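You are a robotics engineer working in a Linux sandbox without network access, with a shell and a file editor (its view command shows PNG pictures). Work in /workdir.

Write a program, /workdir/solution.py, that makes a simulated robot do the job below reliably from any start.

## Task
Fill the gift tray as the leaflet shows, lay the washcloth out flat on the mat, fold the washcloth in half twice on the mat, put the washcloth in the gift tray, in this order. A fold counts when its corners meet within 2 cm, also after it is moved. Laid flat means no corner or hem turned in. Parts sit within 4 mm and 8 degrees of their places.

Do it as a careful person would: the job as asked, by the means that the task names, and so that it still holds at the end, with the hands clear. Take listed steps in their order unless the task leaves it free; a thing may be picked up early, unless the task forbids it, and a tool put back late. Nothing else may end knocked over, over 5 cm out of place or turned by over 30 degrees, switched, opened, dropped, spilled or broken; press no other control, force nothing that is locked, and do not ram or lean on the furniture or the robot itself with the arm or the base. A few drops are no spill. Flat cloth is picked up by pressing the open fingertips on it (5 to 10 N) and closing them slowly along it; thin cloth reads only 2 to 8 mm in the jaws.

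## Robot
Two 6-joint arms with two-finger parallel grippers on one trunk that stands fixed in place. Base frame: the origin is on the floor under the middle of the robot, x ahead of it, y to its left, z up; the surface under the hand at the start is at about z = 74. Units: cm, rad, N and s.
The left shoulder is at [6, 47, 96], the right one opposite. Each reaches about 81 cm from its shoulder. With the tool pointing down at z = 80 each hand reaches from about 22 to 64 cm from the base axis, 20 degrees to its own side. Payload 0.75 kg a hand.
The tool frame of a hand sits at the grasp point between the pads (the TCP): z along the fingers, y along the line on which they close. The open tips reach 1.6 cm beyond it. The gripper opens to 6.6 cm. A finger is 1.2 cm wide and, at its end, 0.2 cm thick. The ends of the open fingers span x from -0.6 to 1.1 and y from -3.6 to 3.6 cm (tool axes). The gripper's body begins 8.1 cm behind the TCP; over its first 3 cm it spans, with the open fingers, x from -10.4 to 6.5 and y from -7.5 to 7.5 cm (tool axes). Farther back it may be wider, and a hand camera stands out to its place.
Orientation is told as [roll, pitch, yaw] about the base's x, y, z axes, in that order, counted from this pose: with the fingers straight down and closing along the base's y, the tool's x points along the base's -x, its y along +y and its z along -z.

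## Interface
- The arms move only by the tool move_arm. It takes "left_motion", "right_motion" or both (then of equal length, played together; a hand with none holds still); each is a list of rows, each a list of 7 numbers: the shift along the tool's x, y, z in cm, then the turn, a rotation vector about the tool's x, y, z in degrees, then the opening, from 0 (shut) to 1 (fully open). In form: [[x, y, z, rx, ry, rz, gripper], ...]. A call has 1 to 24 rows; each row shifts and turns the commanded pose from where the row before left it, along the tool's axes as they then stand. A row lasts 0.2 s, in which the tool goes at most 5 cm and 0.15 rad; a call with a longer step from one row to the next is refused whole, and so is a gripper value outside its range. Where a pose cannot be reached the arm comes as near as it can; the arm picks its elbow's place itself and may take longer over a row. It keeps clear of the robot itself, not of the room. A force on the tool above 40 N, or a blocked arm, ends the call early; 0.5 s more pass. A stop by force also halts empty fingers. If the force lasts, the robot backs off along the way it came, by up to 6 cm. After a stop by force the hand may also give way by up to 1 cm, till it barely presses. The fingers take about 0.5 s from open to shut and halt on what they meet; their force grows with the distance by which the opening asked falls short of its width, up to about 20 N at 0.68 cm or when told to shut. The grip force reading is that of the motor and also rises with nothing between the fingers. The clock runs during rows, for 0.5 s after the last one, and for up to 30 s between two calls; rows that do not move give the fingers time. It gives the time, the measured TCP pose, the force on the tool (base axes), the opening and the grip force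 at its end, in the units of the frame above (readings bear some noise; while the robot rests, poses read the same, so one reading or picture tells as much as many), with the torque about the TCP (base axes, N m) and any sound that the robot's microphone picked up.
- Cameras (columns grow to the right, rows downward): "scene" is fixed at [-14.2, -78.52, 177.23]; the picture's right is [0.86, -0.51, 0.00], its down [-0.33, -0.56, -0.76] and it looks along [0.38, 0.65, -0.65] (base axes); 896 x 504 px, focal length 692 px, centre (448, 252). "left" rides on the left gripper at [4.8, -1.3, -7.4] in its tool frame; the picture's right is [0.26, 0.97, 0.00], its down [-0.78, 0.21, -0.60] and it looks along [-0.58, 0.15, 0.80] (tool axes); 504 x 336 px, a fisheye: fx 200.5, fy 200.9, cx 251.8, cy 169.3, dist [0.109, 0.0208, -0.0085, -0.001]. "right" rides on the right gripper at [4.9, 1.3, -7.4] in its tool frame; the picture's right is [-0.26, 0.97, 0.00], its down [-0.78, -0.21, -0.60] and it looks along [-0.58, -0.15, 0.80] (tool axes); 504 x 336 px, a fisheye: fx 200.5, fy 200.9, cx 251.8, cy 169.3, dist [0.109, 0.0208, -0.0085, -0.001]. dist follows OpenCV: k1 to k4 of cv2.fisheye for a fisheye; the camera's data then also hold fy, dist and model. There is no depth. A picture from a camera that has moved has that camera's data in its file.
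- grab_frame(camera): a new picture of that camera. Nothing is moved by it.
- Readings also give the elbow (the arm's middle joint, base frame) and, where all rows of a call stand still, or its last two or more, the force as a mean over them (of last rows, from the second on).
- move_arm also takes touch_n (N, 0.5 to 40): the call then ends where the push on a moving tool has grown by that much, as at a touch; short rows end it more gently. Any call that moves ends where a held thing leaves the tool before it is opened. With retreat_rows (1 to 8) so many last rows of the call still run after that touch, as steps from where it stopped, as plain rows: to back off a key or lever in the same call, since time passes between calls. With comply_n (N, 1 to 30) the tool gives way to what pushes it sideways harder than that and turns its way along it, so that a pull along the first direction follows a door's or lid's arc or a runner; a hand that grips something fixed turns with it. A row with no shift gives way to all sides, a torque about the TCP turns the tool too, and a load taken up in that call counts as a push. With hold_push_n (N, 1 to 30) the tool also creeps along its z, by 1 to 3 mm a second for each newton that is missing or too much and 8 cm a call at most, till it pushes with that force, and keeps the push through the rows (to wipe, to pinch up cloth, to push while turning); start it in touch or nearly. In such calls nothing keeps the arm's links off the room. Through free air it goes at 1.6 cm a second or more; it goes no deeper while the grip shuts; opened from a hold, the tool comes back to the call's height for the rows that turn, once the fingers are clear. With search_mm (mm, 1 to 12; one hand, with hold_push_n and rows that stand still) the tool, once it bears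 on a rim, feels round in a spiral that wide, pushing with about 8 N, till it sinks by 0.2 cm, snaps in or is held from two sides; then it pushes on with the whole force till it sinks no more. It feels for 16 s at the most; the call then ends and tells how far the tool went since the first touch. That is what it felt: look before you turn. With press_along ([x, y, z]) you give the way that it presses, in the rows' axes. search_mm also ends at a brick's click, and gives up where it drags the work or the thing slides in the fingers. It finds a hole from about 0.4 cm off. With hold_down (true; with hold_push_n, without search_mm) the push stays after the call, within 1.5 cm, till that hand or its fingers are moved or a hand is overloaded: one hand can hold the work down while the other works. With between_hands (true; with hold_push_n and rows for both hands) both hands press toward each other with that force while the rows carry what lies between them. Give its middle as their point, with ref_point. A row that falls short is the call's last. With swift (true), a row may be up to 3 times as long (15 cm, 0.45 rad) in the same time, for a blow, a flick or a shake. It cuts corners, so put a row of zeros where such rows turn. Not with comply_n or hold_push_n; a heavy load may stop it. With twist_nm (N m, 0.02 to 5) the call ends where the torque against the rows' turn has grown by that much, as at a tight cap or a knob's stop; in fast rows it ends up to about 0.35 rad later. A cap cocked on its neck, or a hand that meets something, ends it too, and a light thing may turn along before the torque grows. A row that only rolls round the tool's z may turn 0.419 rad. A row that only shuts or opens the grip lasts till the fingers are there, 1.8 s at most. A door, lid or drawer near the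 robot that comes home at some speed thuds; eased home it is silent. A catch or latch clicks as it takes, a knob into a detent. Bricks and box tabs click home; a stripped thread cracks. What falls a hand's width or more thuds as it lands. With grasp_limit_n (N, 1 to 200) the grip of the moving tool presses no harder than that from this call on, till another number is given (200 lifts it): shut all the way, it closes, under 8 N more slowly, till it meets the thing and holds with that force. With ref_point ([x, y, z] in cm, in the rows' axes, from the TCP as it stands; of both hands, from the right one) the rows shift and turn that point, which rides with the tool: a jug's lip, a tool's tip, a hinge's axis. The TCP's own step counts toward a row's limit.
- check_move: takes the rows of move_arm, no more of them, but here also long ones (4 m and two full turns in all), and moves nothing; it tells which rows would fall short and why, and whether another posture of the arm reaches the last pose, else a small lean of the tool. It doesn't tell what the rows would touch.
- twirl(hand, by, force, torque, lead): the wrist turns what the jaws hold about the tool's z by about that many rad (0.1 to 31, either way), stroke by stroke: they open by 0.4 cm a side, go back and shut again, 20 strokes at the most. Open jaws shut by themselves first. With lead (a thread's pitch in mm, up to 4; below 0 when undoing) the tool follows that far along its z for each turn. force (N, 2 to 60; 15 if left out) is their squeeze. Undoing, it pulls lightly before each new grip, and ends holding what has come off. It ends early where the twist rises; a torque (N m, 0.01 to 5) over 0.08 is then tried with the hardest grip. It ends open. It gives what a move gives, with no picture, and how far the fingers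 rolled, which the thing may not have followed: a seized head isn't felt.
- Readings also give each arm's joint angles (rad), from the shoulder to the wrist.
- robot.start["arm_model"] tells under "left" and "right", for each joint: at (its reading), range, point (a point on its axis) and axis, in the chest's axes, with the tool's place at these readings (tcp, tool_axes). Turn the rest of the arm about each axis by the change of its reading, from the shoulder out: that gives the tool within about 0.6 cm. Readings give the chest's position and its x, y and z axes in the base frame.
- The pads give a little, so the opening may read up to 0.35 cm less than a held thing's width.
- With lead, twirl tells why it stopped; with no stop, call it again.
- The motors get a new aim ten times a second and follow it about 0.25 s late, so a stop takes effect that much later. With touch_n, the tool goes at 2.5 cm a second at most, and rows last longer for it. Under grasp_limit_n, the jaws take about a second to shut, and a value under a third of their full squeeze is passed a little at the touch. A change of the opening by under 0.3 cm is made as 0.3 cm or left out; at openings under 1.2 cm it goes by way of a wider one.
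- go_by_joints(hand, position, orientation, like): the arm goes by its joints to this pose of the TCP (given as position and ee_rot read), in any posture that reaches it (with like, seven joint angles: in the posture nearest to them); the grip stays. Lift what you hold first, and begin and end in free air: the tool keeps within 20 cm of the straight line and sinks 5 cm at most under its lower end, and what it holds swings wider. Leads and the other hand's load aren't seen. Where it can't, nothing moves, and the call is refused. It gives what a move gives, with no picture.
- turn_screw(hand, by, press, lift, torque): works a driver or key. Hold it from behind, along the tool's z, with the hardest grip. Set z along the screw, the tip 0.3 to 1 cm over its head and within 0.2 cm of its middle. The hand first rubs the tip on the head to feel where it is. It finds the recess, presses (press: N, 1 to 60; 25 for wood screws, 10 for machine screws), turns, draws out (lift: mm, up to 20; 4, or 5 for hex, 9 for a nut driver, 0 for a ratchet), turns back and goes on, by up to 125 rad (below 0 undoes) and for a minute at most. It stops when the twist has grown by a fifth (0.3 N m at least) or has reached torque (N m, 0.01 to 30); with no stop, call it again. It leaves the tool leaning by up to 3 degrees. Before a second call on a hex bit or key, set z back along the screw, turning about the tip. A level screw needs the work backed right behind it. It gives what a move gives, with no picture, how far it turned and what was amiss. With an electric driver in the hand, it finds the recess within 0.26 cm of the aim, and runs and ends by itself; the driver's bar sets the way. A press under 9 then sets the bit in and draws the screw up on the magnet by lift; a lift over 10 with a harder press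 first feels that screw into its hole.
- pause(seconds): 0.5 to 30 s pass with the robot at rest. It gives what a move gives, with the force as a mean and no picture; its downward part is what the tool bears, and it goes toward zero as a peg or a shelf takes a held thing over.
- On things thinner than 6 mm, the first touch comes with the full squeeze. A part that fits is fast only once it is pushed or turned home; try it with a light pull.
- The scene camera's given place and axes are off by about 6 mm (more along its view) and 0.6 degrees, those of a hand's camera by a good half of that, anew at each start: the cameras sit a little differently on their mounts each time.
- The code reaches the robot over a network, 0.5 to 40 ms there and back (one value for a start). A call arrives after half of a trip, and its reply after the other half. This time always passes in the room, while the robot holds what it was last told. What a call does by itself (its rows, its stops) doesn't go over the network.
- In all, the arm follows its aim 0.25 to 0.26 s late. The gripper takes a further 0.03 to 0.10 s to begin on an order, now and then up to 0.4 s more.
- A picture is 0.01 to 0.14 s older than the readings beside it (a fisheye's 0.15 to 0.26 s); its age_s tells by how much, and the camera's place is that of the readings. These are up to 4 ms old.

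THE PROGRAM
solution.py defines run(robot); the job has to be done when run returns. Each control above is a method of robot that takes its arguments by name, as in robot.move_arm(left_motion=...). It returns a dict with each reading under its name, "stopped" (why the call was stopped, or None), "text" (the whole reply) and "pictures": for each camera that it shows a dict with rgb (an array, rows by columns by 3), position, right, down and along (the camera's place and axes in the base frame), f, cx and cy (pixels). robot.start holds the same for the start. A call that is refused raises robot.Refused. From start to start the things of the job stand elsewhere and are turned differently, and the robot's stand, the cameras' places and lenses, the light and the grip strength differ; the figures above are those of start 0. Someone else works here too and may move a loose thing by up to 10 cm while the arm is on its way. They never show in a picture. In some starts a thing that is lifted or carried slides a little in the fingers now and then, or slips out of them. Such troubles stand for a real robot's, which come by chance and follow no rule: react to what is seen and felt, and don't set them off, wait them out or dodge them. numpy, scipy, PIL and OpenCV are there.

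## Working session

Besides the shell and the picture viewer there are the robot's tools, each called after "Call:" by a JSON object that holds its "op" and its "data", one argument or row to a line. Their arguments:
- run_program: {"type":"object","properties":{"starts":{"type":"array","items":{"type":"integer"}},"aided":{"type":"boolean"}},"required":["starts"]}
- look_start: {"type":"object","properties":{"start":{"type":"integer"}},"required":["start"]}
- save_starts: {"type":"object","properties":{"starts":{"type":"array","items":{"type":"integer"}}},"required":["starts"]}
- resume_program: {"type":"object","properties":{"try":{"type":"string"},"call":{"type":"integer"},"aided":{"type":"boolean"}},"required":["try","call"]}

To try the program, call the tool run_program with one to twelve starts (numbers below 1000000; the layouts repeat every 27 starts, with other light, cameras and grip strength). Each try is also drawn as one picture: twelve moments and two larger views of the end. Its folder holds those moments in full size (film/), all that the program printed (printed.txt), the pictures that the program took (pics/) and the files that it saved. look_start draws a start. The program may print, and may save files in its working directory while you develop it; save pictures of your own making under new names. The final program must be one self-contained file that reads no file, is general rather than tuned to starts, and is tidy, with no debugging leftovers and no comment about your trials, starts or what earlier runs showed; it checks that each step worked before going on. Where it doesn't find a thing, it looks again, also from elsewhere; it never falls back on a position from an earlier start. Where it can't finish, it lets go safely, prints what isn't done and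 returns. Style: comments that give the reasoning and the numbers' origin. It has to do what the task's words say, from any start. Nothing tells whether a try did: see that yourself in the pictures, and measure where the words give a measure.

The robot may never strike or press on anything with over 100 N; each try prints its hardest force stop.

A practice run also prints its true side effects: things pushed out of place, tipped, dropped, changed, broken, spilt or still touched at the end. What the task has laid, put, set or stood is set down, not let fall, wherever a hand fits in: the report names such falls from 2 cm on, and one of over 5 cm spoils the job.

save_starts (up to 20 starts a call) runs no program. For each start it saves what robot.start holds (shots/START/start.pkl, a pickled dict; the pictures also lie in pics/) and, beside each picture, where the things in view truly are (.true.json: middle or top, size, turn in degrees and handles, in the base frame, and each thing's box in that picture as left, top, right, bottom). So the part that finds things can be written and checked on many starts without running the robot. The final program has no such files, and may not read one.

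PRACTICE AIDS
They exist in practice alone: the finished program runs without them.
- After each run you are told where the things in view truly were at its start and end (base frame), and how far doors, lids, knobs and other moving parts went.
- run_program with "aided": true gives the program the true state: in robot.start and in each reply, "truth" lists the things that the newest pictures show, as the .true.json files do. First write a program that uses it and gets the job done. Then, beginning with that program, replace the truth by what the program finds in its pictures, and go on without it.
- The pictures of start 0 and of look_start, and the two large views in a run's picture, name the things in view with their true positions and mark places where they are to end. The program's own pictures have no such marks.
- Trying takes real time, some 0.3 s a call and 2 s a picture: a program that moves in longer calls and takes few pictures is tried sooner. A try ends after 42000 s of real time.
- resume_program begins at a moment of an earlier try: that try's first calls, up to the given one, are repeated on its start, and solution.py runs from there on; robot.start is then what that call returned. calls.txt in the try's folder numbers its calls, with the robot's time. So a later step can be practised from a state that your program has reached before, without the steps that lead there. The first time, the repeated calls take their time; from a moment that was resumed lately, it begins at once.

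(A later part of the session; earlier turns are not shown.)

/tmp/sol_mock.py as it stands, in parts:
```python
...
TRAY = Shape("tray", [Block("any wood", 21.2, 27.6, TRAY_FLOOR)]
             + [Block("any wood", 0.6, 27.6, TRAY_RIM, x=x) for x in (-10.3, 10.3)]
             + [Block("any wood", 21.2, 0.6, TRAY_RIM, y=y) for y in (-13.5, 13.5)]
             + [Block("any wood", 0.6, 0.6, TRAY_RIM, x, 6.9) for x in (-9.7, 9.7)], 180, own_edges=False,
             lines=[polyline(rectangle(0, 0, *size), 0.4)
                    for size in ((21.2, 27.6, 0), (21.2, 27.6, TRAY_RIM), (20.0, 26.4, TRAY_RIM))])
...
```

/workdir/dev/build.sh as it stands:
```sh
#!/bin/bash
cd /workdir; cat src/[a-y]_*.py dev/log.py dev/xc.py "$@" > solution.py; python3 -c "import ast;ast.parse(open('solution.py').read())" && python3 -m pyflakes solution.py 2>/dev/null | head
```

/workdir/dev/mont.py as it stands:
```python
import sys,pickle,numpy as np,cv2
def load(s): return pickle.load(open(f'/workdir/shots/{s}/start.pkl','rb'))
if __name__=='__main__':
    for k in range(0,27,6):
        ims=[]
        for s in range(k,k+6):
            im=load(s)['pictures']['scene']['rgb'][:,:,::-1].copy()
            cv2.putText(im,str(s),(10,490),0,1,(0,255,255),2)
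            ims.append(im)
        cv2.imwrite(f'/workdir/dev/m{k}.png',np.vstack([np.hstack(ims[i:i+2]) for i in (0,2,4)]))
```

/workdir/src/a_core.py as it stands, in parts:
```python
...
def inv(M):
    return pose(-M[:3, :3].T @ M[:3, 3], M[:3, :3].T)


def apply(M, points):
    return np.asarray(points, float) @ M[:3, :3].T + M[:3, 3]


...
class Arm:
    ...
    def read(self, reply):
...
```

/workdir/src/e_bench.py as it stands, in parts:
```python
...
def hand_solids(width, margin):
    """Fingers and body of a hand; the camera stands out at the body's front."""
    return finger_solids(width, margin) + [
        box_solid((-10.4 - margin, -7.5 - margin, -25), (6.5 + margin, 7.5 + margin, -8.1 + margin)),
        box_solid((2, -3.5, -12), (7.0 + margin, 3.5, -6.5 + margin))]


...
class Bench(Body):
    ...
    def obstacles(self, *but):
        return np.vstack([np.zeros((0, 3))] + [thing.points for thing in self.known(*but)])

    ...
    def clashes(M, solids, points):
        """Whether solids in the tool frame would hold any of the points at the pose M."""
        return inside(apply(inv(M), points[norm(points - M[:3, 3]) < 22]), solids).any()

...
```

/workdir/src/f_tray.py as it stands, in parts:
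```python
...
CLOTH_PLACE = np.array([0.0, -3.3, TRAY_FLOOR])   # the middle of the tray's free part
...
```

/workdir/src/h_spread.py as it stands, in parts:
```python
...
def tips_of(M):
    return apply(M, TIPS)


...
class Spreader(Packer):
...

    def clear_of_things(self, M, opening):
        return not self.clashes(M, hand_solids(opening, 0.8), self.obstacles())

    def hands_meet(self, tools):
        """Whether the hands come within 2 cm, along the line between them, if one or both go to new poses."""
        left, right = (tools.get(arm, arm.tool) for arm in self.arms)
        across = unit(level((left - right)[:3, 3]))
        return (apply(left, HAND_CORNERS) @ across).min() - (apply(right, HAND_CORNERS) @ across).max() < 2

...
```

```bash
cd /workdir && cat src/e_bench.py
```

```text
# ---------------------------------------------------------------------------
# Looking for things, moving among them, taking them and setting them down
# ---------------------------------------------------------------------------

def hand_solids(width, margin):
    """Fingers and body of a hand; the camera stands out at the body's front."""
    return finger_solids(width, margin) + [
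        box_solid((-10.4 - margin, -7.5 - margin, -25), (6.5 + margin, 7.5 + margin, -8.1 + margin)),
        box_solid((2, -3.5, -12), (7.0 + margin, 3.5, -6.5 + margin))]


def inside(points, solids):
    return np.any([(points @ solid[:, :3].T <= solid[:, 3]).all(-1) for solid in solids], axis=0)


def backed(M, distance):
    return M @ pose((0, 0, -distance))


class Grip:
    """A way to hold a thing: a point between the fingertips in its frame, the
    direction (yaw) in which the jaws close, what they then read and how far they open
    before, a tilt about the line of closing, and how far the tips reach past the point."""

    def __init__(self, point, closing, width, opening, tilt=0.0, bite=0.0):
        R = rot(np.radians(tilt) * heading(closing)) @ spin(closing - 90) @ DOWN_AXES
        self.tool = pose(point - R @ (TIPS - UP * bite), R)
        self.width, self.opening, self.cost = width, opening, 0.0


# For each shape, best first: the height of the fingertips above its foot, the
# direction of closing, its width there and the opening. In its place the insert
# stands 1.1 cm above the rim, and the gifts have neighbours along x, but for the
# soap, which has the card along y. The tips end 1.3 cm or more above the insert.
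GRIPS = {INSERT: [(2.1, 90, 5.8, 6.6)], REST: [(0.9, 90, 3.2, 5.0)],
         CARD: [(3.4, 90, 0.25, 3.0), (4.6, 0, 6.0, 6.6)], SOAP: [(2.9, 0, 6.0, 6.6), (2.9, 90, 2.2, 4.2)],
         CANDLE: [(2.9, 90, 4.2, 6.2)], BOTTLE: [(3.3, 90, 3.2, 5.2)], BALM: [(3.6, 90, 1.7, 3.8)]}


def grips(shape, places):
    """The grips with level jaws and fingers from above at all of a thing's places,
    the most upright first. Past 50 degrees the hand's body would touch the table."""
    found = []
    for rank, (height, closing, width, opening) in enumerate(GRIPS[shape]):
        # On a thing that lies, the tips reach past its middle as far as the table allows.
        room = apply(places[0], UP * height)[2] - apply(places[0], shape.points)[:, 2].min()
        for flip, tilt in itertools.product((0, 180), range(-90, 91, 5)):
            lean = lean_of(places[0] @ Grip(UP * height, closing + flip, width, opening, tilt).tool)
            bite = min(0.9, room - 0.15 - np.sin(np.radians(lean))) * (lean_of(places[0]) > 45)
            grip = Grip(UP * height, closing + flip, width, opening, tilt, max(0.0, bite))
            tools = [place @ grip.tool for place in places]
            grip.cost = max(map(lean_of, tools)) / 10 + 10 * rank
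            if all(M[2, 2] < 0 and lean_of(M) <= 51 and abs(M[2, 1]) < 0.4 for M in tools):
                found.append(grip)
    return sorted(found, key=lambda grip: grip.cost)


# The arm strays by 2 to 3 mm even on a short way, and the seats leave 1.5 to 2 mm
# in all. So a part comes in tilted and short of its seat: its low side dips in,
# meets the far wall and draws the light tray along, till the high side drops in too.
# The slopes along x and y (degrees) are about two thirds of those that would jam.
ENTRY_SLOPES = {INSERT: (3, 4.5), CARD: (6, 12), SOAP: (7, 7), CANDLE: (10, 10), BOTTLE: (13, 13), BALM: (18, 18)}
ENTRY_SHORT, ENTRY_PAST = 0.28, 0.2


class Entry:
    """A sweep of a part over its seat in a level direction, in the axes of the seat's rim."""

    def __init__(self, shape, way):
        self.way = np.sign(way) if shape.period else unit(way)
        self.slope = np.radians(ENTRY_SLOPES[shape]) * self.way[:2]
        self.start = -ENTRY_SHORT * self.way
        dips = np.abs(self.slope) * shape.size[:2] / 2
        # A block goes across first, so that its long sides guide it while it goes along.
        self.legs = [self.way * (0, 1, 0), self.way * (1, 0, 0)] if shape.period else [self.way]
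        # The height of the foot's middle when it lands, and of its high side above that.
        self.landing, self.dip = (dips[0] - dips[1], dips[0]) if shape.period else (0.0, norm(dips))

    def at(self, place, z, shares=(1, 1)):
        return pose(place * (1, 1, 0) + UP * z, rot(np.cross(UP, np.r_[self.slope * shares, 0])))


# The share of a thing's edge points that a true fit has at least, where it is not 0.45.
LEAST_SHARE = {TRAY: 0.3, CARD: 0.3, INSERT: 0.55}


class Bench(Body):
    """The robot with what it knows of its table."""

    def __init__(self, robot):
        super().__init__(robot)
        self.things = {shape: Thing(shape) for shape in (TRAY, INSERT, REST, CARD, SOAP, CANDLE, BOTTLE, BALM)}
        self.mat = None
        self.cloth_points = np.zeros((0, 3))

    def known(self, *but):
        return [thing for thing in self.things.values() if thing.offset is not None and thing not in but]

    def load(self, arm):
        return [thing for thing in self.known() if thing.rides_on(arm)]

    def floor(self, point):
        on_mat = np.abs(apply(inv(self.mat), point)[:2]).max() < MAT_HALF
        return MAT_TOP if on_mat else TABLE

    def other(self, arm):
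        return self.right if arm is self.left else self.left

    def nearest(self, point):
        return self.left if point[1] > 0 else self.right

    # ---- moving

    def obstacles(self, *but):
        return np.vstack([np.zeros((0, 3))] + [thing.points for thing in self.known(*but)])

    @staticmethod
    def clashes(M, solids, points):
        """Whether solids in the tool frame would hold any of the points at the pose M."""
        return inside(apply(inv(M), points[norm(points - M[:3, 3]) < 22]), solids).any()

    def solids(self, arm, width, margin):
        """The hand and a box round each thing that it carries, in the tool frame."""
        solids = hand_solids(width, margin)
        for thing in self.load(arm):
            to_thing = inv(thing.pose) @ arm.tool
            box = box_solid(thing.shape.low - margin, thing.shape.high + margin)
            solids.append(np.c_[box[:, :3] @ to_thing[:3, :3], box[:, 3] - box[:, :3] @ to_thing[:3, 3]])
        return solids

    def move(self, arm, *path, **options):
        arrived = super().move(arm, *path, **options)
        self.check_hold(arm)
        return arrived

    def travel(self, arm, goal, opening=None, speed=25.0):
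        """Goes up, across and down to a pose. A load goes no higher than it takes to
        clear the things on the way: what slips from a low hand does not fall far."""
        self.make_way(self.other(arm), goal)
        load, start = self.load(arm), arm.tool
        solids = self.solids(arm, max(arm.width, opening or 0), 0.8)
        points = np.vstack([self.obstacles(*load), self.cloth_points])
        lowest = min(start[2, 3], goal[2, 3]) if load else TABLE + 12
        for z in lowest + np.arange(0, 24):
            ends = [M if z <= M[2, 3] else arm.leaning(raised(M, z - M[2, 3])) for M in (start, goal)]
            joints = [arm.solve(M, WRIST_REACH + 0.7) for M in ends]
            if any(q is None for q in joints):
                continue
            way = [pose(ends[0][:3, 3] + share * (ends[1] - ends[0])[:3, 3],
                        arm.true(joints[0] + share * (joints[1] - joints[0]))[:3, :3])
                   for share in np.linspace(0, 1, 24)[1:-1]]
            # Under way the arm sags by up to 1.5 cm more than where it comes to rest.
            sags = [min(1.5, *(norm((M - end)[:2, 3]) / 3 for end in ends)) for M in way]
            if not any(self.clashes(raised(M, -sag), solids, points) or arm.meets_plate(M) for M, sag in zip(way, sags)):
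                break
        path = [M for M, plain in zip(ends, (start, goal)) if M is not plain] + [goal]
        if not self.move(arm, *path, speed=speed, opening=opening):
            raise Lost(f"the {arm.name} hand was stopped on its way")

    def parking(self, arm):
        return arm.reaching((30, arm.side * 38, 102), -arm.side * 50, 10)

    def rise(self, arm):
        """Lifts a low hand straight up, clear of all that stands on the table."""
        above = arm.leaning(raised(arm.tool, TABLE + 13 - arm.tool[2, 3]))
        if arm.tool[2, 3] < TABLE + 11.5 and arm.can(above):
            self.move(arm, above)

    def make_way(self, arm, goal):
        """Parks an empty hand if it is within 32 cm of where the other one is going."""
        near = arm.side * (arm.tool[1, 3] - goal[1, 3]) < 32
        if near and not self.load(arm) and norm(arm.tool[:3, 3] - self.parking(arm)[:3, 3]) > 3:
            self.rise(arm)
            self.move(arm, self.parking(arm), speed=25)

    # ---- looking

    def area(self):
        """The table within reach; it ends 70 cm either side of the mat."""
        middle = self.mat[1, 3]
        return (19, max(-72, middle - 66)), (68, min(60, middle + 66))

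    def survey(self, turn=0.0):
        """Pictures of the whole table from three distances a side. A loaded hand stays."""
        arms = [arm for arm in self.arms if not self.load(arm)]
        views = [self.look(arm) for arm in self.arms if arm not in arms]
        for arm in arms:
            self.rise(arm)
        for x, z, tilt in ((26, 103, 0), (37, 104, 4), (45, 102, 16)):
            paths = {arm: [arm.reaching((x, arm.side * (31 - turn / 3), z), -arm.side * turn, tilt)] for arm in arms}
            self.move_both(paths, 25, {arm: FULL_OPEN for arm in arms})
            views += [self.look(arm) for arm in arms]
        return views

    def views_of(self, arm, point, distance):
        """Pictures of a place from two sides, for depth."""
        views = []
        for turn, ahead in ((-35, 0), (35, 14)):
            M = arm.viewing(point, distance, arm.azimuth(point) + turn, 0, ahead)
            if M is not None:
                aside = shifted(M, heading(arm.azimuth(point) + 90) * turn * distance / 130)
                self.travel(arm, aside if arm.can(aside) else M, FULL_OPEN)
                views.append(self.look(arm))
        return views

    def spot(self, thing, views, area):
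        """Searches pictures for a thing; True if it is there."""
        floors = [TABLE + 0.25]
        insert = self.things[INSERT]
        if thing.shape in POCKETS and insert.carrier is self.things[TRAY]:
            floors += [insert.pose[2, 3] + INSERT_TOP - depth for depth in (0, POCKET_DEPTH)]
        if thing.shape is CARD:
            floors.append(TABLE + 0.9)   # in its rest
        riders = [other for other in self.known() if other.rides_on(thing)]
        last, seat = None if thing.offset is None else thing.pose, None
        host = self.things[TRAY] if thing is insert else insert
        if thing.shape in SEATS and last is not None and host.rides_on(self.things[TRAY]) | (thing is insert):
            seat = host.pose @ SEATS[thing.shape]
            seat = seat if norm((seat - last)[:2, 3]) < 3 else None
        M = search(thing.shape, views, self.known(thing, *riders), area, floors, last, seat)
        if M is None:
            return False
        if thing.offset is not None and thing.shape.period < 360 and M[2, 2] > 0.9:
            # Of the turns that look alike, the one nearest to the last known is meant.
            change = yaw_of(thing.pose) - yaw_of(M)
            M = M @ upright(0, 0, 0, change - (wrap(change, 180) if thing.shape.period else 0))
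        support = self.support(thing, M)
        if lean_of(M) > 60:   # the pictures tell the height of a lying thing less well than its floor does
            floor = support.pose[2, 3] + TRAY_FLOOR if support else self.floor(M[:3, 3])
            M = raised(M, max(0.0, floor - apply(M, thing.shape.points)[:, 2].min()))
        thing.settle(M, support)
        if thing.shape is TRAY and insert.seated:
            any(self.refit(insert, view) for view in views)
        return True

    def support(self, thing, M):
        """The thing that another one stands in, if any."""
        for shape in (INSERT, REST, TRAY) if thing.shape in POCKETS else (TRAY,) if thing.shape is INSERT else ():
            host = self.things[shape]
            if host.offset is not None and (np.abs(apply(inv(host.pose), M[:3, 3])[:2]) < shape.size[:2] / 2).all():
                return host
        return None

    def find(self, thing, places=()):
        """Looks for a thing round its last place, or closely at other likely places,
        and then over the whole table, twice."""
        low, high = self.area()
        spots = [] if thing.offset is None else [(thing.middle, 30), (thing.middle, 19)]
        for place, distance in spots + [(place, 19) for place in places]:
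            place = np.r_[place[:2], TABLE + 2]
            arm = self.nearest(place)
            if self.load(arm):   # the other hand looks across, from well away
                arm, distance = self.other(arm), distance + 22
            views = self.views_of(arm, place, distance)
            if views and self.spot(thing, views, (np.maximum(place[:2] - 16, low), np.minimum(place[:2] + 16, high))):
                return
        for turn in (0, 60):
            if self.spot(thing, self.survey(turn), (low, high)):
                return
        raise Trouble(f"the {thing.name} was not found")

    def refit(self, thing, view, swivels=()):
        """Corrects a thing's pose by a close picture; False if it is not about there.
        A held thing is also tried as if it had swivelled in the jaws by so many degrees."""
        if thing.shape is CARD and isinstance(thing.carrier, Thing):
            thing = thing.carrier   # seen from above, a standing card is a mere line
        held = isinstance(thing.carrier, Arm)
        spread, axes = (HELD, view.tool) if held else (RESTING, None)
        reaches = (5.0, 11.0, 25.0)
        if thing.shape is TRAY:
            # From close by its pale, parallel edges are mistaken for one another, and
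            # the pictures that found it are better. This one only confirms them.
            spread, reaches = np.array(RESTING) / 25, (3.5,)
        fits = []
        while len(fits) < len(reaches) and not any(fit[1] > 0.75 for fit in fits):
            fits.append(fit_shape(thing.shape, thing.pose, [view], self.known(thing), reaches[len(fits)], spread, axes))
        M, share, count = max(fits, key=lambda fit: fit[1])
        for swivel in swivels:
            guess = view.tool @ pose(R=rot([0, np.radians(swivel), 0])) @ thing.offset
            fit = fit_shape(thing.shape, guess, [view], self.known(thing), 14.0, spread, axes)
            if fit[1] > share + 0.08:
                M, share, count = fit
        say("refit", thing.name, "held" * held, to_six(inv(thing.pose) @ M) * [1, 1, 1, 57, 57, 57], round(share, 2), count)
        if share < LEAST_SHARE.get(thing.shape, 0.45) or count < 20:
            return False
        if thing.shape is INSERT and thing.seated:
            # The insert is a close fit in the tray and far easier to see, so it places both.
            tray = M @ inv(BAY)
            thing.carrier.settle(upright(*tray[:2, 3], M[2, 3] - TRAY_FLOOR, yaw_of(tray)), None)
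        else:
            thing.settle(M, thing.carrier)
        return True

    # ---- taking and setting down

    def riders(self, thing):
        return [other for other in self.known() if other.rides_on(thing)]

    def top(self, thing):
        return max(other.points[:, 2].max() for other in [thing] + self.riders(thing))

    def best_grip(self, arm, thing, *places):
        """The cheapest grip that suits all the places, or None. Leaning costs, and so
        does a wrist near the end of its roll, which leaves no room to correct."""
        points, best = self.obstacles(thing, *self.riders(thing)), None
        for grip in grips(thing.shape, places):
            tools = [place @ grip.tool for place in places]
            if best and grip.cost >= best.cost:
                break
            if not all(arm.can(M, backed(M, 4)) for M in tools):
                continue
            if any(self.clashes(M, hand_solids(grip.opening if M is tools[0] else grip.width + 0.8, 0.1), points)
                   for M in tools):
                continue
            roll = max(abs(arm.solve(M)[5]) for M in tools)
            grip.cost += roll / 10 + 10 * max(0.0, roll - 2.7)
            if not best or grip.cost < best.cost:
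                best = grip
        return best

    def check_hold(self, arm):
        """Raises Lost if the thing in a hand has slipped out: the jaws have closed."""
        for thing in self.load(arm):
            if thing.carrier is arm and arm.width < 0.5 * thing.held_width:
                thing.settle(thing.pose, None)
                raise Lost(f"the {thing.name} slipped out of the {arm.name} hand")

    def close_on(self, arm, thing, grip, limit=200):
        """Brings the jaws round a thing and shuts them. Returns the tool's target."""
        depth = self.top(thing) - apply(thing.pose @ grip.tool, TIPS)[2]
        self.travel(arm, arm.leaning(backed(thing.pose @ grip.tool, depth + 2.5)), grip.opening)
        # The last look comes as late as it can, for the thing may have been moved.
        if not self.refit(thing, self.look(arm)):
            raise Lost(f"the {thing.name} is no longer where it was")
        target = thing.pose @ grip.tool
        self.move(arm, backed(target, depth + 0.7), speed=10)
        self.creep(arm, backed(target, depth + 0.5), TIPS, 0.15, 2)
        self.move(arm, target, speed=3, free=False, touch_n=20)
        say("take", thing.name, apply(inv(target), apply(arm.tool, TIPS)) - TIPS, arm.force)
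        if (inv(target) @ arm.tool)[2, 3] > -0.6:
            self.grip(arm, 0, limit)
            say("width", arm.width, arm.squeeze)
            # The pads give by up to 0.35 cm.
            if max(grip.width - 0.5, grip.width / 3) < arm.width < grip.width + 0.25:
                return target
            self.grip(arm, grip.opening)
        self.move(arm, backed(target, depth + 2.0), speed=10)
        raise Lost(f"the {arm.name} hand missed the {thing.name}")

    def take(self, arm, thing, goal):
        """Grips a thing so that it can be set down at the goal, and lifts it clear."""
        grip = self.best_grip(arm, thing, thing.pose, goal)
        if grip is None:
            raise Lost(f"the {arm.name} hand has no grip on the {thing.name}")
        target = self.close_on(arm, thing, grip)
        # A thing that stands in a seat must leave it straight up.
        lift = 2.4 if thing.carrier in (self.things[REST], self.things[INSERT]) else 1.5
        # Closing centres the thing between the pads, and squares it to them.
        slide = (inv(arm.tool) @ target)[:3, 3] * (1, 0, 1)
        thing.settle(arm.tool @ pose(slide) @ inv(grip.tool), arm)
        thing.held_width = arm.width
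        self.move(arm, raised(target, lift), speed=8)

    def let_go(self, arm, thing, carrier):
        """Opens the jaws by no more than neighbours allow, and backs off."""
        thing.settle(thing.pose, carrier)
        self.grip(arm, min(arm.width + 1.4, FULL_OPEN))
        self.move(arm, arm.leaning(backed(arm.tool, self.top(thing) - apply(arm.tool, TIPS)[2] + 2.5)), speed=12)

    def hover(self, arm, thing, goal):
        """Carries a thing to a pose and sees how it now sits in the jaws."""
        self.travel(arm, goal @ inv(thing.offset), speed=18)
        view = self.look(arm)
        self.check_hold(arm)
        self.refit(thing, view)
        return view

    def set_down(self, arm, thing, goal):
        self.hover(arm, thing, raised(goal, 1.5))
        self.move(arm, raised(goal, -0.25) @ inv(thing.offset), speed=6, free=False)
        say("set down", thing.name, to_six(inv(goal) @ thing.pose), arm.force)
        self.let_go(arm, thing, None)
        thing.settle(shifted(goal, (thing.pose - goal)[:3, 3] * (1, 1, 0)), None)

    def lookout(self, arm, thing, host, mouth):
        """A place near a seat's mouth from where the held thing leaves edges of the
        host in view, both lengthwise and across. Near and low places are preferred."""
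        solids, points = self.solids(arm, arm.width, 0.6), self.obstacles(thing)
        stand_in, choices = Thing(thing.shape), [(0.0, (0, 0, 7))]
        for offset in itertools.product((0, -5, 5), (4, -4, 10), (2.5, 7)):
            stand_in.settle(mouth @ pose(offset), None)
            M = stand_in.pose @ inv(thing.offset)
            if arm.can(M) and not self.clashes(M, solids, points):
                edges = visible_edges(host.shape, host.pose, arm.view.moved_to(M), self.known(host, thing) + [stand_in])
                shown = min(45, *np.abs(edges[:, 3:5]).sum(0))
                choices.append((shown - norm(offset) / 2 - 2 * offset[2], offset))
        return mouth @ pose(max(choices)[1])

    def entries(self, arm, thing, host, mouth):
        """The sweeps that the arm can make without touching the parts nearby. It
        strays most along its reach, so those that go that way come first."""
        inward = host.pose[:3, :3].T @ heading(arm.azimuth(mouth[:3, 3]) + 180) * (1, 1, 0)
        solids, points, found = hand_solids(arm.width, 0.15), self.obstacles(thing), []
        for turn in (0, 180, 90, 270):
            way = spin(turn) @ inward
            if thing.shape is INSERT:
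                way[1] = 1.0   # toward the end wall, not the small stops
            entry = Entry(thing.shape, way)
            tools = [mouth @ M @ inv(thing.offset) for M in (entry.at(entry.start, 1.0), entry.at(0.4 * entry.way, -0.5))]
            if arm.can(*tools) and not any(self.clashes(M, solids, points) for M in tools):
                found.append(entry)
        return found

    def sweep(self, arm, thing, mouth, entry, depth):
        """Works a held part into its seat; True if it went all the way down."""
        def go(place, z, shares, speed=1.5):
            self.move(arm, mouth @ entry.at(place, z, shares) @ inv(thing.offset), speed=speed, free=False)
            say("sweep", np.r_[place[:2], z], to_six(inv(mouth) @ thing.pose) * [1, 1, 1, 57, 57, 57], arm.force)
            return (inv(mouth) @ thing.pose)[:3, 3]

        above = mouth @ entry.at(entry.start, entry.dip + 0.5) @ inv(thing.offset)
        self.travel(arm, raised(above, 0.7), speed=12)
        self.move(arm, above, speed=4)
        self.creep(arm, above, thing.offset[:3, 3], 0.15, 2)
        say("way", entry.way)
        # The arm gives by 1 cm to 8 N, and a part that hangs by one end swivels in the jaws
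        # from 5 N on. So the aim lies only 3 mm below the part, and runs ahead of it
        # till friction is overcome.
        aim, shares = entry.start, (1, 1)
        foot = go(aim, entry.landing - 0.3, shares, 2)
        rim = max(0.0, foot[2] - entry.landing)
        for leg in entry.legs:
            if leg is not entry.legs[0]:
                foot = go(aim + 0.2 * entry.legs[0], rim - entry.landing - 0.25, shares)
                aim, shares = foot + 0.1 * entry.legs[0], (1, 0)
            for lead in (0.3, 0.7, 1.1):
                aim = aim + leg * (ENTRY_PAST + lead - aim @ leg)
                foot = go(aim, max(foot[2] - 0.25, -0.7), shares)
                if foot @ leg > ENTRY_PAST - 0.05:
                    break
        # It keeps pushing on, tilted, till the high side is well below the rim.
        for z in (0.55, 0.85):
            aim = aim + 0.25 * entry.way
            foot = go(aim, rim - entry.dip - z, shares)
            if foot[2] < rim - entry.dip - 0.25:
                foot = go(foot, min(foot[2] - 0.3, -1.1), (0, 0), 2)
                return go(foot, -depth - 0.4, (0, 0), 3)[2] < rim + 0.45 - depth
        return False

    def fit_in(self, arm, thing, host, seat, depth, tries):
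        """Puts a held thing into its seat (a pose in the host), so deep below a rim.
        False if it would not go in; it is then still held."""
        def mouth():
            return host.pose @ raised(seat, depth)

        for attempt in range(tries):
            view = self.hover(arm, thing, self.lookout(arm, thing, host, mouth()))
            if not self.refit(host, view):
                self.find(self.things[TRAY])
                self.refit(host, self.hover(arm, thing, self.lookout(arm, thing, host, mouth())))
            entries = self.entries(arm, thing, host, mouth())
            if not entries:
                break
            if self.sweep(arm, thing, mouth(), entries[attempt % len(entries)], depth):
                # The tray has come along: the seat is where the part is.
                tray = self.things[TRAY]
                tray.settle(shifted(tray.pose, (thing.pose - host.pose @ seat)[:3, 3] * (1, 1, 0)), None)
                self.let_go(arm, thing, host)
                thing.settle(host.pose @ seat, host)
                return True
            # It may have swivelled, so it comes out with room to spare and is looked at.
            height = mouth()[2, 3] + 1.0 + thing.shape.size[0] / 10 - thing.pose[2, 3]
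            self.move(arm, arm.leaning(raised(arm.tool, height)), speed=6)
            self.refit(thing, self.look(arm), (-10, 10, -20, 20, -30, 30))
        return False

    def persist(self, thing, step, tries=5):
        """Runs a step on a thing; after a failed grasp it finds the thing and starts over."""
        for _ in range(tries):
            try:
                return step()
            except Lost as reason:
                say("LOST", reason)
                # It may have been moved along with what it stands in.
                tray, rest = self.things[TRAY], self.things[REST]
                if thing.rides_on(tray):
                    self.find(tray)
                sought = rest if thing.rides_on(rest) else thing
                if not isinstance(sought.carrier, Arm):
                    self.find(sought)
        raise Trouble(f"the {thing.name} could not be handled")
```

```bash
cd /workdir && cat src/f_tray.py; sed -n 1,80p src/d_things.py
```

```text
# ---------------------------------------------------------------------------
# Filling the tray
# ---------------------------------------------------------------------------

GIFTS = (SOAP, CANDLE, BOTTLE, BALM)
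CLOTH_PLACE = np.array([0.0, -3.3, TRAY_FLOOR])   # the middle of the tray's free part


class Packer(Bench):
    """Steps 1 to 5 of the leaflet."""

    def take_stock(self, views):
        """Finds all the rigid things, and the room that the cloth takes."""
        views = self.survey() + views
        low, high = self.area()
        tray, rest, card = (self.things[shape] for shape in (TRAY, REST, CARD))
        for shape in (TRAY, INSERT) + GIFTS:
            if not self.spot(self.things[shape], views, (low, high)):
                # From afar a bright picture may wash a gift out against the tray's floor.
                self.find(self.things[shape], apply(tray.pose, [(0, -5, 0), (0, 5, 0)]) if shape in GIFTS else ())
        # The tray looks the same from both ends, but the gifts leave the insert's bay free.
        if np.mean([apply(inv(tray.pose), self.things[shape].middle)[1] for shape in GIFTS]) > 0:
            places = {shape: self.things[shape].pose for shape in GIFTS}
            tray.settle(tray.pose @ upright(0, 0, 0, 180), None)
            for shape, place in places.items():
                self.things[shape].settle(place, self.things[shape].carrier)
        for shape in GIFTS:
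            self.face(self.things[shape], yaw_of(tray.pose))
        # The rest is of the tray's wood, so it is sought beside the tray.
        if not self.spot(rest, views, ((low[0], tray.points[:, 1].max() + 2), high)):
            self.find(rest)
        # The card stands 0.8 cm above the rest's foot, with its print (its -y) to the front.
        self.face(rest, -90)
        card.settle(rest.pose @ pose((0, 0, 0.8)), rest)
        self.cloth_points = cloth_hull(views, (low, high))

    @staticmethod
    def face(thing, yaw):
        """Of the turns of a standing thing that look alike, takes the nearest to a yaw."""
        if thing.pose[2, 2] > 0.9:
            change = yaw - yaw_of(thing.pose)
            turn = change - (wrap(change, thing.shape.period) if thing.shape.period else 0)
            thing.settle(thing.pose @ upright(0, 0, 0, turn), thing.carrier)

    def tray_shift(self):
        """The least shift that takes the tray off the mat, leaves a hand room between the mat
        and the gifts, and brings all that is to be done in the tray within easy reach, but
        takes it no nearer to the leaflet behind the mat."""
        tray, arm = self.things[TRAY].pose, self.right
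        outline = apply(tray, TRAY.edges(None)[::3, :3])
        work = apply(tray, [(-8.3, 10.2, 0), (8.3, 10.2, 0), (-5, -8, 0), (5, -8, 0)])

        def depth_behind_mat(points):
            return points[np.abs(points[:, 1] - self.mat[1, 3]) < 36, 0].max(initial=0)

        def off_mat(points):
            return np.abs(apply(inv(self.mat), points)[:, :2]).max(1).min() - MAT_HALF

        def cost(shift):
            reach = norm((work + shift - arm.shoulder)[:, :2])
            faults = [2.5 - off_mat(outline + shift), 9 - off_mat(work[:2] + shift),
                      28 - reach.min(), reach.max() - 55, 27 - (work + shift)[:, 0].min(),
                      depth_behind_mat(outline + shift) - max(56, depth_behind_mat(outline)),
                      self.area()[0][1] - (outline + shift)[:, 1].min()]
            return norm(shift) + 10 * np.maximum(faults, 0).sum()

        return min(level_grid((-14, -28), (12, 8), 1.0, 0.0).reshape(-1, 3), key=cost)

    def clear_mat(self):
        """Draws the tray aside by its wall, if it is in the way or out of reach."""
        tray, arm = self.things[TRAY], self.right
        shift = self.tray_shift()
        say("tray shift", shift)
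        if norm(shift) < 1.5:
            return
        shift = shift + unit(shift)   # the arm trails, and the tray may turn a little
        points, way = self.obstacles(tray), tray.pose[:3, :3].T @ unit(shift)
        choices = []
        for *point, dx, dy, _ in polyline(rectangle(0, 0, 20.6, 27.0, TRAY_RIM - 1.2), 0.5):
            beside_stop = abs(point[1] - 6.9) < 2
            if beside_stop or min(10.3 - abs(point[0]), 13.5 - abs(point[1]), key=lambda gap: gap < 0.1) < 2:
                continue
            for flip in (90, 270):
                grip = Grip(np.array(point), bearing((dx, dy)) + flip, 0.6, 2.6)
                M = tray.pose @ grip.tool
                # Drawn along a line through its middle, the tray does not turn.
                cost = abs(np.cross(point, way)[2]) + 3 * (point @ way < 0) + abs(wrap(yaw_of(M) - 180)) / 200
                choices.append((cost, len(choices), grip, M))
        for _, _, grip, M in sorted(choices):
            if arm.can(M, backed(M, 4), shifted(M, shift)) and not self.clashes(M, hand_solids(grip.opening, 0.3), points):
                break
        else:
            raise Trouble("the tray cannot be drawn off the mat")
        self.drag(arm, tray, grip, shift)
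        if norm(self.tray_shift()) > 2.5:
            raise Lost("the tray is not yet clear of the mat")

    def drag(self, arm, thing, grip, shift, limit=200):
        """Draws a thing, with what it stands in, over the table."""
        target = self.close_on(arm, thing, grip, limit)
        self.move(arm, shifted(target, shift), speed=6, free=False)
        base = thing.carrier or thing
        base.settle(shifted(base.pose, (arm.tool - target)[:3, 3] * (1, 1, 0)), None)
        self.let_go(arm, thing, thing.carrier)
        self.find(base)

    def shoving(self, thing, place, way, gap):
        """The pose in which both fingertips are about to push a block across its length:
        in the insert's widest pocket, or else behind it. They lean so that the hand stays on
        the side away from the robot's plate."""
        wall = (*POCKETS[SOAP], 0) if thing.shape is INSERT else (0, 0, 0)
        wall = apply(place, wall) + way * (1.15 if thing.shape is INSERT else -thing.shape.size[1] / 2)
        outward = way * np.sign(way[0])
        point = wall - way * (0.65 + gap) + UP * (thing.shape.size[2] - 0.9)
        return self.left.hand(point, bearing(outward), 20, bearing(-outward), TIPS)

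    def shove(self, thing, goal):
        arm = self.left
        way = thing.pose[:3, 1] * np.sign(thing.pose[:3, 1] @ (goal - thing.pose)[:3, 3])
        self.travel(arm, raised(self.shoving(thing, thing.pose, way, 0.5), 4), 3.6)
        if not self.refit(thing, self.look(arm)):
            raise Lost(f"the {thing.name} is no longer where it was")
        way = thing.pose[:3, 1] * np.sign(thing.pose[:3, 1] @ way)
        start, end = self.shoving(thing, thing.pose, way, 0.5), shifted(thing.pose, (goal - thing.pose)[:3, 3] @ way * way)
        self.move(arm, raised(start, 1.6), speed=8)
        self.creep(arm, raised(start, 1.4), TIPS, 0.15, 2)
        # Fingers that land on the block's top draw it along by friction.
        self.move(arm, start, speed=2, free=False, touch_n=9)
        self.move(arm, raised(self.shoving(thing, end, way, -0.4), min(0.5, arm.tool[2, 3] - start[2, 3])), speed=5, free=False)
        self.move(arm, shifted(arm.tool, -0.4 * way), shifted(arm.tool, 5 * UP - 0.4 * way), speed=10)
        thing.settle(end, None)
        self.find(thing)

    def free_at(self, thing, place, margin):
        """Whether a thing would stand there with so much room round it."""
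        points = np.vstack([self.obstacles(thing, *self.riders(thing)), self.cloth_points])
        own = apply(place, thing.shape.points[::7])
        return cdist(own[:, :2], points[:, :2]).min() > margin

    def meeting_place(self, arm, thing, stance, next_grip):
        """A free place between the arms where one of them can set a thing down in a
        stance, so that both this grip and the next are easy; None if there is none."""
        def stretch(spot):
            return max(norm(spot - side.shoulder[:2]) for side in self.arms) + 8 / (spot[0] - 26)

        found = []
        for x, y in sorted(itertools.product(range(30, 47, 4), range(-16, 9, 4)), key=stretch):
            for turn in (0, 30, -30, 60, -60, 90, -90, 120, -120, 150, -150, 180):
                place = upright(x, y, self.floor((x, y, 0)), yaw_of(thing.pose) + turn) @ stance
                first = self.free_at(thing, place, 3.5) and self.best_grip(arm, thing, thing.pose, place)
                second = first and next_grip(place)
                if second:
                    found.append((first.cost + second.cost + abs(turn) / 300, len(found), place))
                    if found[-1][0] < 0.8:
                        return place
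            if len(found) > 5:
                break
        return min(found)[2] if found else None

    def carry(self, arm, thing, goal):
        if thing.carrier is not arm:
            self.take(arm, thing, goal)
        self.set_down(arm, thing, goal)

    def within_reach(self, thing, place, outward):
        """Moves a place away from the robot till the left hand could grip a thing
        there from above, and a little more, since a pushed thing falls short."""
        grip = Grip(UP * GRIPS[thing.shape][0][0], 90, 0, 0).tool
        for step in np.arange(0, 12, 0.5):
            M = shifted(place, outward * (step - 0.8))
            if any(self.left.can(M @ upright(0, 0, 0, turn) @ grip) for turn in (0, 180)):
                break
        return shifted(place, outward * step)

    def off_plate(self, thing):
        """Gets the insert or the rest out from beside the plate, where no hand can close on it."""
        arm, outward = self.left, thing.pose[:3, 1] * np.sign(thing.pose[0, 1])
        place = self.within_reach(thing, shifted(thing.pose, outward * 1.5), outward)
        if thing.shape is REST:
            # There is no room for the fingers behind it, but its card can be held. The grip is
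            # gentle and low, or the rest would tip, and by the faces as soon as they are in reach.
            card, shift = self.things[CARD], (place - thing.pose)[:3, 3]
            options = [Grip(UP * 2.7, closing + flip, width, opening, tilt) for _, closing, width, opening in GRIPS[CARD]
                       for tilt in (0, 15, -15, 25, -25) for flip in (0, 180)]
            for grip in options:
                M = card.pose @ grip.tool
                if arm.can(shifted(M, -0.7 * outward), backed(M, 7), shifted(M, shift)):
                    return self.drag(arm, card, grip, shift, 8)
            raise Trouble("the card rest cannot be reached")
        grip = self.best_grip(arm, thing, place)
        in_the_way = self.clashes(self.shoving(thing, place, outward, 0), hand_solids(3.6, 1.5), self.obstacles(thing))
        if in_the_way or not (self.free_at(thing, place, 1.5) and grip and grip.cost < 2.5):
            self.persist(self.things[REST], lambda: self.bring(CARD))
        if not self.best_grip(arm, thing, thing.pose):
            self.shove(thing, place)

    def stand_up(self, thing):
        """Stands a fallen gift up. The hand has to lean by 45 degrees before and after,
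        so a gift that lies among other things is first laid down in the open."""
        def erect(place):
            middle = apply(place, thing.shape.middle)
            turn = rot(unit(np.cross(place[:3, 2], UP)) * np.arccos(place[2, 2]))
            return pose((*middle[:2], self.floor(middle)), turn @ place[:3, :3])

        def next_grip(place):
            return self.best_grip(self.right, thing, place, erect(place))

        if thing.carrier is not None or not next_grip(thing.pose):
            stance = max(thing.shape.stances, key=lambda M: abs(M[2, :3] @ thing.pose[2, :3]))
            if stance[2, :3] @ thing.pose[2, :3] < 0:   # it lies on the opposite side
                stance = stance @ upright(0, 0, 0, 180)
            arms = [arm for arm in (self.right, self.left) if self.best_grip(arm, thing, thing.pose)]
            place = self.meeting_place(arms[0], thing, stance, next_grip) if arms else None
            if place is None:
                raise Lost(f"the fallen {thing.name} cannot be gripped")
            self.carry(arms[0], thing, place)
            self.find(thing)
        self.carry(self.right, thing, erect(thing.pose))
        self.find(thing)

    def bring(self, shape):
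        """Passes a part on till the right hand can take it straight to its seat.
        The card cannot stand alone, so it comes in its rest."""
        thing, goal = self.things[shape], self.things[TRAY].pose @ BAY
        goal = goal if shape is INSERT else goal @ SEATS[shape]
        load = thing.carrier if thing.carrier is self.things[REST] else thing
        if shape in GIFTS and lean_of(thing.pose) > 60 and thing.carrier not in self.arms:
            self.stand_up(thing)

        def last_grip(place):
            return self.best_grip(self.right, thing, place @ inv(load.pose) @ thing.pose, goal)

        grip = thing.carrier is self.right or last_grip(load.pose)
        if grip is True or grip and grip.cost < 3.5:
            return
        if load.shape is REST and self.rest_home is None:
            self.rest_home = load.pose
        for _ in range(3 if load.shape in (INSERT, REST) and load.carrier is None else 0):
            if not any(self.best_grip(arm, load, load.pose) for arm in self.arms):
                self.off_plate(load)
        for arm in [load.carrier] if load.carrier in self.arms else self.arms:
            place = self.best_grip(arm, load, load.pose) and self.meeting_place(arm, load, np.eye(4), last_grip)
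            if place is not None:
                return self.carry(arm, load, place)
        raise Lost(f"the {thing.name} cannot be brought within reach")

    def seated(self, shape, views):
        """Whether pictures show a part level, down in its seat and within 3 mm of its middle.
        The insert may have drawn the tray along; there is no other place within 1.2 cm
        where it could lie on the tray's floor."""
        thing, host = self.things[shape], self.things[TRAY if shape is INSERT else INSERT]
        seat = host.pose @ SEATS[shape]
        M, share, _ = max((fit_shape(shape, seat, views, self.known(thing), reach, (0.5, 0.5, 0.3, 0.03, 0.03, 0.1))
                           for reach in (5.0, 12.0)), key=lambda fit: fit[1])
        miss = to_six(inv(seat) @ M)
        say("seated", shape.name, miss * [1, 1, 1, 57, 57, 57], round(share, 2))
        return (share > LEAST_SHARE.get(shape, 0.4) and norm(miss[:2]) < (1.2 if shape is INSERT else 0.3)
                and abs(miss[2]) < 0.45 and norm(miss[3:]) < np.radians(6))

    def pack(self, shape):
        """Takes a part with the right hand and puts it into its seat."""
        arm, thing, tray = self.right, self.things[shape], self.things[TRAY]
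        host = tray if shape is INSERT else self.things[INSERT]
        self.bring(shape)
        if thing.carrier is not arm:
            if shape is INSERT:
                self.find(tray)   # once it is held, the insert hides most of the tray
            self.origin = thing.pose
            self.take(arm, thing, host.pose @ SEATS[shape])
        depth, tries = (TRAY_RIM - TRAY_FLOOR, 1) if shape is INSERT else (POCKET_DEPTH, 8 if shape is CARD else 4)
        if not self.fit_in(arm, thing, host, SEATS[shape], depth, tries):
            if shape is not CARD:   # the card cannot stand by itself
                self.set_down(arm, thing, self.origin)
            raise Lost(f"the {thing.name} would not go into the {host.name}")
        # From above, a leaning part looks much like an upright one, so it is seen from the side too.
        views = [self.look(arm)]
        for side in (-8, 8):
            aside = arm.leaning(shifted(arm.tool, side * host.pose[:3, 1] + 2 * UP))
            if len(views) < 2 and arm.can(aside):
                self.travel(arm, aside)
                views.append(self.look(arm))
        for again in (False, True):
            if again:
                views = self.views_of(arm, thing.middle, 22)
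            if host is not tray and views:
                self.refit(host, views[0])
            thing.seated = bool(views) and self.seated(shape, views)
            if thing.seated:
                self.refit(self.things[INSERT], views[0])
                return
        raise Lost(f"the {thing.name} is not in its seat")

    def return_rest(self):
        """Puts the rest back where it stood; the last bit toward the plate it is pushed."""
        rest, home = self.things[REST], self.rest_home
        if home is not None and norm((rest.pose - home)[:2, 3]) > 6.5:
            outward = home[:3, 1] * np.sign(home[0, 1])
            self.carry(self.left, rest, self.within_reach(rest, home, outward))
        if home is not None and norm((rest.pose - home)[:2, 3]) > 2.5:
            self.shove(rest, home)

    def fill_tray(self):
        things = self.things
        self.rest_home = self.origin = None
        self.persist(things[TRAY], self.clear_mat)
        for shape in (INSERT, CARD) + GIFTS:
            self.persist(things[shape], lambda: self.pack(shape))
        self.persist(things[REST], self.return_rest)


# ---------------------------------------------------------------------------
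# Finding things: their colours give a rough pose, their edges the exact one
# ---------------------------------------------------------------------------

class Thing:
    """A shape and its pose, which rides with its carrier: a thing, a hand or None."""

    def __init__(self, shape):
        self.shape, self.name = shape, shape.name
        self.carrier = self.offset = self.held_width = None
        self.seated = False

    def settle(self, M, carrier):
        self.carrier, self.offset = carrier, M if carrier is None else inv(carrier.pose) @ M

    def rides_on(self, carrier):
        return self.carrier is carrier or (isinstance(self.carrier, Thing) and self.carrier.rides_on(carrier))

    @property
    def pose(self):
        return self.offset if self.carrier is None else self.carrier.pose @ self.offset

    @property
    def middle(self):
        return apply(self.pose, self.shape.middle)

    @property
    def points(self):
        return apply(self.pose, self.shape.points)


def lean_of(M):
    """Degrees between a pose's z and the vertical."""
    return np.degrees(np.arccos(min(1.0, abs(M[2, 2]))))


def level_grid(low, high, step, z):
    xs, ys = (np.arange(a, b + step / 2, step) for a, b in zip(low, high))
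    return np.stack([*np.meshgrid(xs, ys, indexing="ij"), np.full((len(xs), len(ys)), z)], -1)


def votes(view, colour):
    """For a colour 1, for the bare ground -1, and less against for what may hide it."""
    ground = view.mask("table") | view.mask("mat")
    return np.select([view.mask(colour), ground, view.clear], [1.0, -1.0, -0.4], 0.0)


def candidates(shape, views, area):
    """The likeliest places in an area: spots of the thing's colour and size."""
    found = []
    # From straight above, the lip balm shows nothing but its cap.
    for part in shape.parts if shape is BALM else shape.parts[:1]:
        grid = level_grid(*area, 0.5, TABLE + part.points[:, 2].mean())
        seen = sum(view.at(view.clear, grid) for view in views)
        plan = sum(view.at(view.mask(part.colour), grid) for view in views) / (seen + 0.5)
        sigma = np.sqrt(shape.size[0] * shape.size[1]) / 3 / 0.5
        blurred = [cv2.GaussianBlur(plan, (0, 0), k * sigma, borderType=cv2.BORDER_CONSTANT) for k in (1, 2.5)]
        score = blurred[0] - blurred[1]
        peaks = (score == cv2.dilate(score, disc(6))) & (score > max(0.01, 0.4 * score.max()))
        found += list(grid[peaks][np.argsort(-score[peaks])[:3]])
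    return found


def match(shape, stance, views, centre, radius, yaws, floor):
    """Slides the thing's silhouettes, with a border that counts against, over the
    views' votes. Returns the best agreement (1 at most) and its pose."""
    step = np.clip(shape.size.max() / 40, 0.15, 0.3)
    level = floor + apply(stance, shape.middle)[2]
    half = int((norm(shape.size[:2]) / 2 + shape.size[2] + 1) / step)
    slack = int(radius / step)
    grid = level_grid(centre[:2] - (half + slack) * step, centre[:2] + (half + slack) * step, step, level)
    colours = {part.colour for part in shape.parts} - {None}
    plans = {(view, colour): view.at(votes(view, colour), grid) for view in views for colour in colours}
    best = (-np.inf, None)
    for yaw in yaws:
        M = upright(*centre[:2], floor, yaw) @ stance
        agreement = weight = 0.0
        for (view, colour), plan in plans.items():
```

```bash
cd /workdir && grep -n "def finger_solids" -A14 src/*.py && sed -n 1,97p src/c_shapes.py | grep -n "TRAY\|BAY" && cat dev/mock.py | head -70
```

```text
src/b_view.py:7:def finger_solids(width, margin=0.0):
src/b_view.py-8-    """Convex hulls of both fingers in the tool frame, as half spaces
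src/b_view.py-9-    (normal, offset): a taper and the knuckle, fitted to their outlines."""
src/b_view.py-10-    solids = []
src/b_view.py-11-    for side in (1, -1):
src/b_view.py-12-        gap = width / 2
src/b_view.py-13-        taper = [[0, -side, 0, -gap], [0, 0, 1, TIP], [1, 0, 0.11, 1.4], [-1, 0, 0.13, 0.65],
src/b_view.py-14-                 [0, side, 0.38, gap + 0.86], [0, 0, -1, 7]]
src/b_view.py-15-        knuckle = [[0, -side, 0, -gap - 0.5], [0, side, 0, gap + 3.9], [0, 0, 1, -3.0],
src/b_view.py-16-                   [1, 0, -0.28, 2.97], [-1, 0, 0, 2.2], [0, 0, -1, 9]]
src/b_view.py-17-        solids += [np.array(solid, float) + [0, 0, 0, margin] for solid in (taper, knuckle)]
src/b_view.py-18-    return solids
src/b_view.py-19-
src/b_view.py-20-
src/b_view.py-21-def entry(origin, directions, solid):
76:TRAY_FLOOR, TRAY_RIM, INSERT_TOP, POCKET_DEPTH = 0.5, 2.4, 3.0, 1.6
77:TRAY = Shape("tray", [Block("any wood", 21.2, 27.6, TRAY_FLOOR)]
78:             + [Block("any wood", 0.6, 27.6, TRAY_RIM, x=x) for x in (-10.3, 10.3)]
79:             + [Block("any wood", 21.2, 0.6, TRAY_RIM, y=y) for y in (-13.5, 13.5)]
80:             + [Block("any wood", 0.6, 0.6, TRAY_RIM, x, 6.9) for x in (-9.7, 9.7)], 180, own_edges=False,
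82:                    for size in ((21.2, 27.6, 0), (21.2, 27.6, TRAY_RIM), (20.0, 26.4, TRAY_RIM))])
91:BAY = pose((0, 10.2, TRAY_FLOOR))
97:SEATS = {shape: pose((*place, INSERT_TOP - POCKET_DEPTH)) for shape, place in POCKETS.items()} | {INSERT: BAY}
"""Kinematics-only stand-in for the robot: catches exceptions and reach problems offline."""
import sys; sys.path.insert(0,'/workdir/dev')
import numpy as np
from mont import load; from truth import truth
from scipy.spatial.transform import Rotation as Rot
class Mock:
    class Refused(Exception): pass
    def __init__(s,S,n):
        s.S=S; s.start=dict(load(n%27)); t=truth(n); s.tr=[dict(a,name=k.replace('_goal','')) for k,a in t.items()]; s.start['truth']=s.tr
        s.arms={h:S.Arm(h,s.start) for h in ('left','right')}; s.cmd={h:a.nominal(a.q) for h,a in s.arms.items()}; s.t=0; s.w={h:6.6 for h in s.arms}; s.hook=None; s.held={}
    def reply(s):
        r=dict(stopped=None,text='',time=s.t,truth=s.tr,pictures={})
        for h,a in s.arms.items():
            M=a.nominal(a.q); r[h+'_position']=M[:3,3].tolist(); r[h+'_ee_rot']=Rot.from_matrix(M[:3,:3]@s.S.DOWN_AXES).as_euler('xyz').tolist()
            r[h+'_joint angles']=np.insert(a.q,2,0).tolist(); r[h+'_contact_force']=[0,0,0]; r[h+'_gripper_width']=max(s.w[h],s.held.get(h,0.4)); r[h+'_gripper_force']=10
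        return r
    def move_arm(s,left_motion=None,right_motion=None,**k):
        for h,rows in (('left',left_motion),('right',right_motion)):
            if rows is None: continue
            assert 1<=len(rows)<=24; a=s.arms[h]; n=len(rows)
            for r in rows:
                assert np.linalg.norm(r[:3])<=5 and np.linalg.norm(np.radians(r[3:6]))<=0.15 or np.allclose(r[3:5],0),r
                s.cmd[h]=s.cmd[h]@s.S.from_six(np.r_[r[:3],np.radians(r[3:6])]); a.q=a.invert(s.cmd[h],a.q); s.w[h]=r[6]*6.6
                e=np.linalg.norm(s.S.to_six(s.S.inv(a.nominal(a.q))@s.cmd[h]))
                if e>0.1 or (a.q<a.range[:,0]).any() or (a.q>a.range[:,1]).any() or abs(a.q[3])>1.5 or a.q[4]<0.12: print('   !!',h,s.cmd[h][:3,3].round(),'e',round(e,2),a.q.round(2))
        s.t+=0.2*n+0.5; return s.reply()
    def pause(s,seconds): s.t+=seconds+0.5; return s.reply()
    def grab_frame(s,camera):
        if s.hook: s.hook(s)
        return dict(stopped=None,text='',truth=s.tr,pictures={})
```

```bash
cd /workdir && cat > /tmp/patch1.py <<'E'
import re
s=open('/workdir/src/h_spread.py').read()
s=s.replace('''    def clear_of_things(self, M, opening):
        return not self.clashes(M, hand_solids(opening, 0.8), self.obstacles())
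''','''    def clear_of_things(self, M, opening):
        """Inside the tray, whose place is known to 1 mm, the fingers may come nearer to things."""
        margin = 0.25 if self.in_tray(tips_of(M)) else 0.8
        return not self.clashes(M, hand_solids(opening, margin), self.obstacles())

    def in_tray(self, points):
        return (np.abs(apply(inv(self.things[TRAY].pose), points) - CLOTH_PLACE)[..., :2] < 10).all()
''')
open('/workdir/src/h_spread.py','w').write(s)
E
python3 /tmp/patch1.py && dev/build.sh dev/e10.py && time python3 dev/t_mock10.py 3 5
```

```text
3 mat 39,-1 slide[42.  0.] fold_once[38.  0.] [14, 0, 0, 0] [23, 20, 5, 0] [14, 0, 30, 35] [4, 0, 0, 0] [14, 0, 0, 0] fold_again[36. -4.] out-74 MEET lay_from_two[42.  0.] slide[42.  0.] fold_once[38.  0.] [23, 20, 5, 0] [14, 0, 30, 35] [4, 0, 0, 0] [14, 0, 0, 0] fold_again[36. -4.] out-74 t 265 cpu 6 ['LOST no tray lay', 'LOST no tray lay']
5 mat 39,-1 slide[42.  0.] fold_once[38.  0.] [14, 0, 30, 35] [4, 0, 0, 0] [14, 0, 0, 0] [23, 20, 5, 0] fold_again[36. -4.] out-74 MEET lay_from_two[42.  0.] slide[42.  0.] fold_once[38.  0.] [4, 0, 0, 0] [14, 0, 0, 0] [23, 20, 5, 0] [14, 0, 30, 35] [14, 0, 0, 0] fold_again[36. -4.] out-74 t 288 cpu 8 ['LOST no tray lay', 'LOST no tray lay']
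real	0m15.055s
user	0m14.762s
sys	0m0.269s
```

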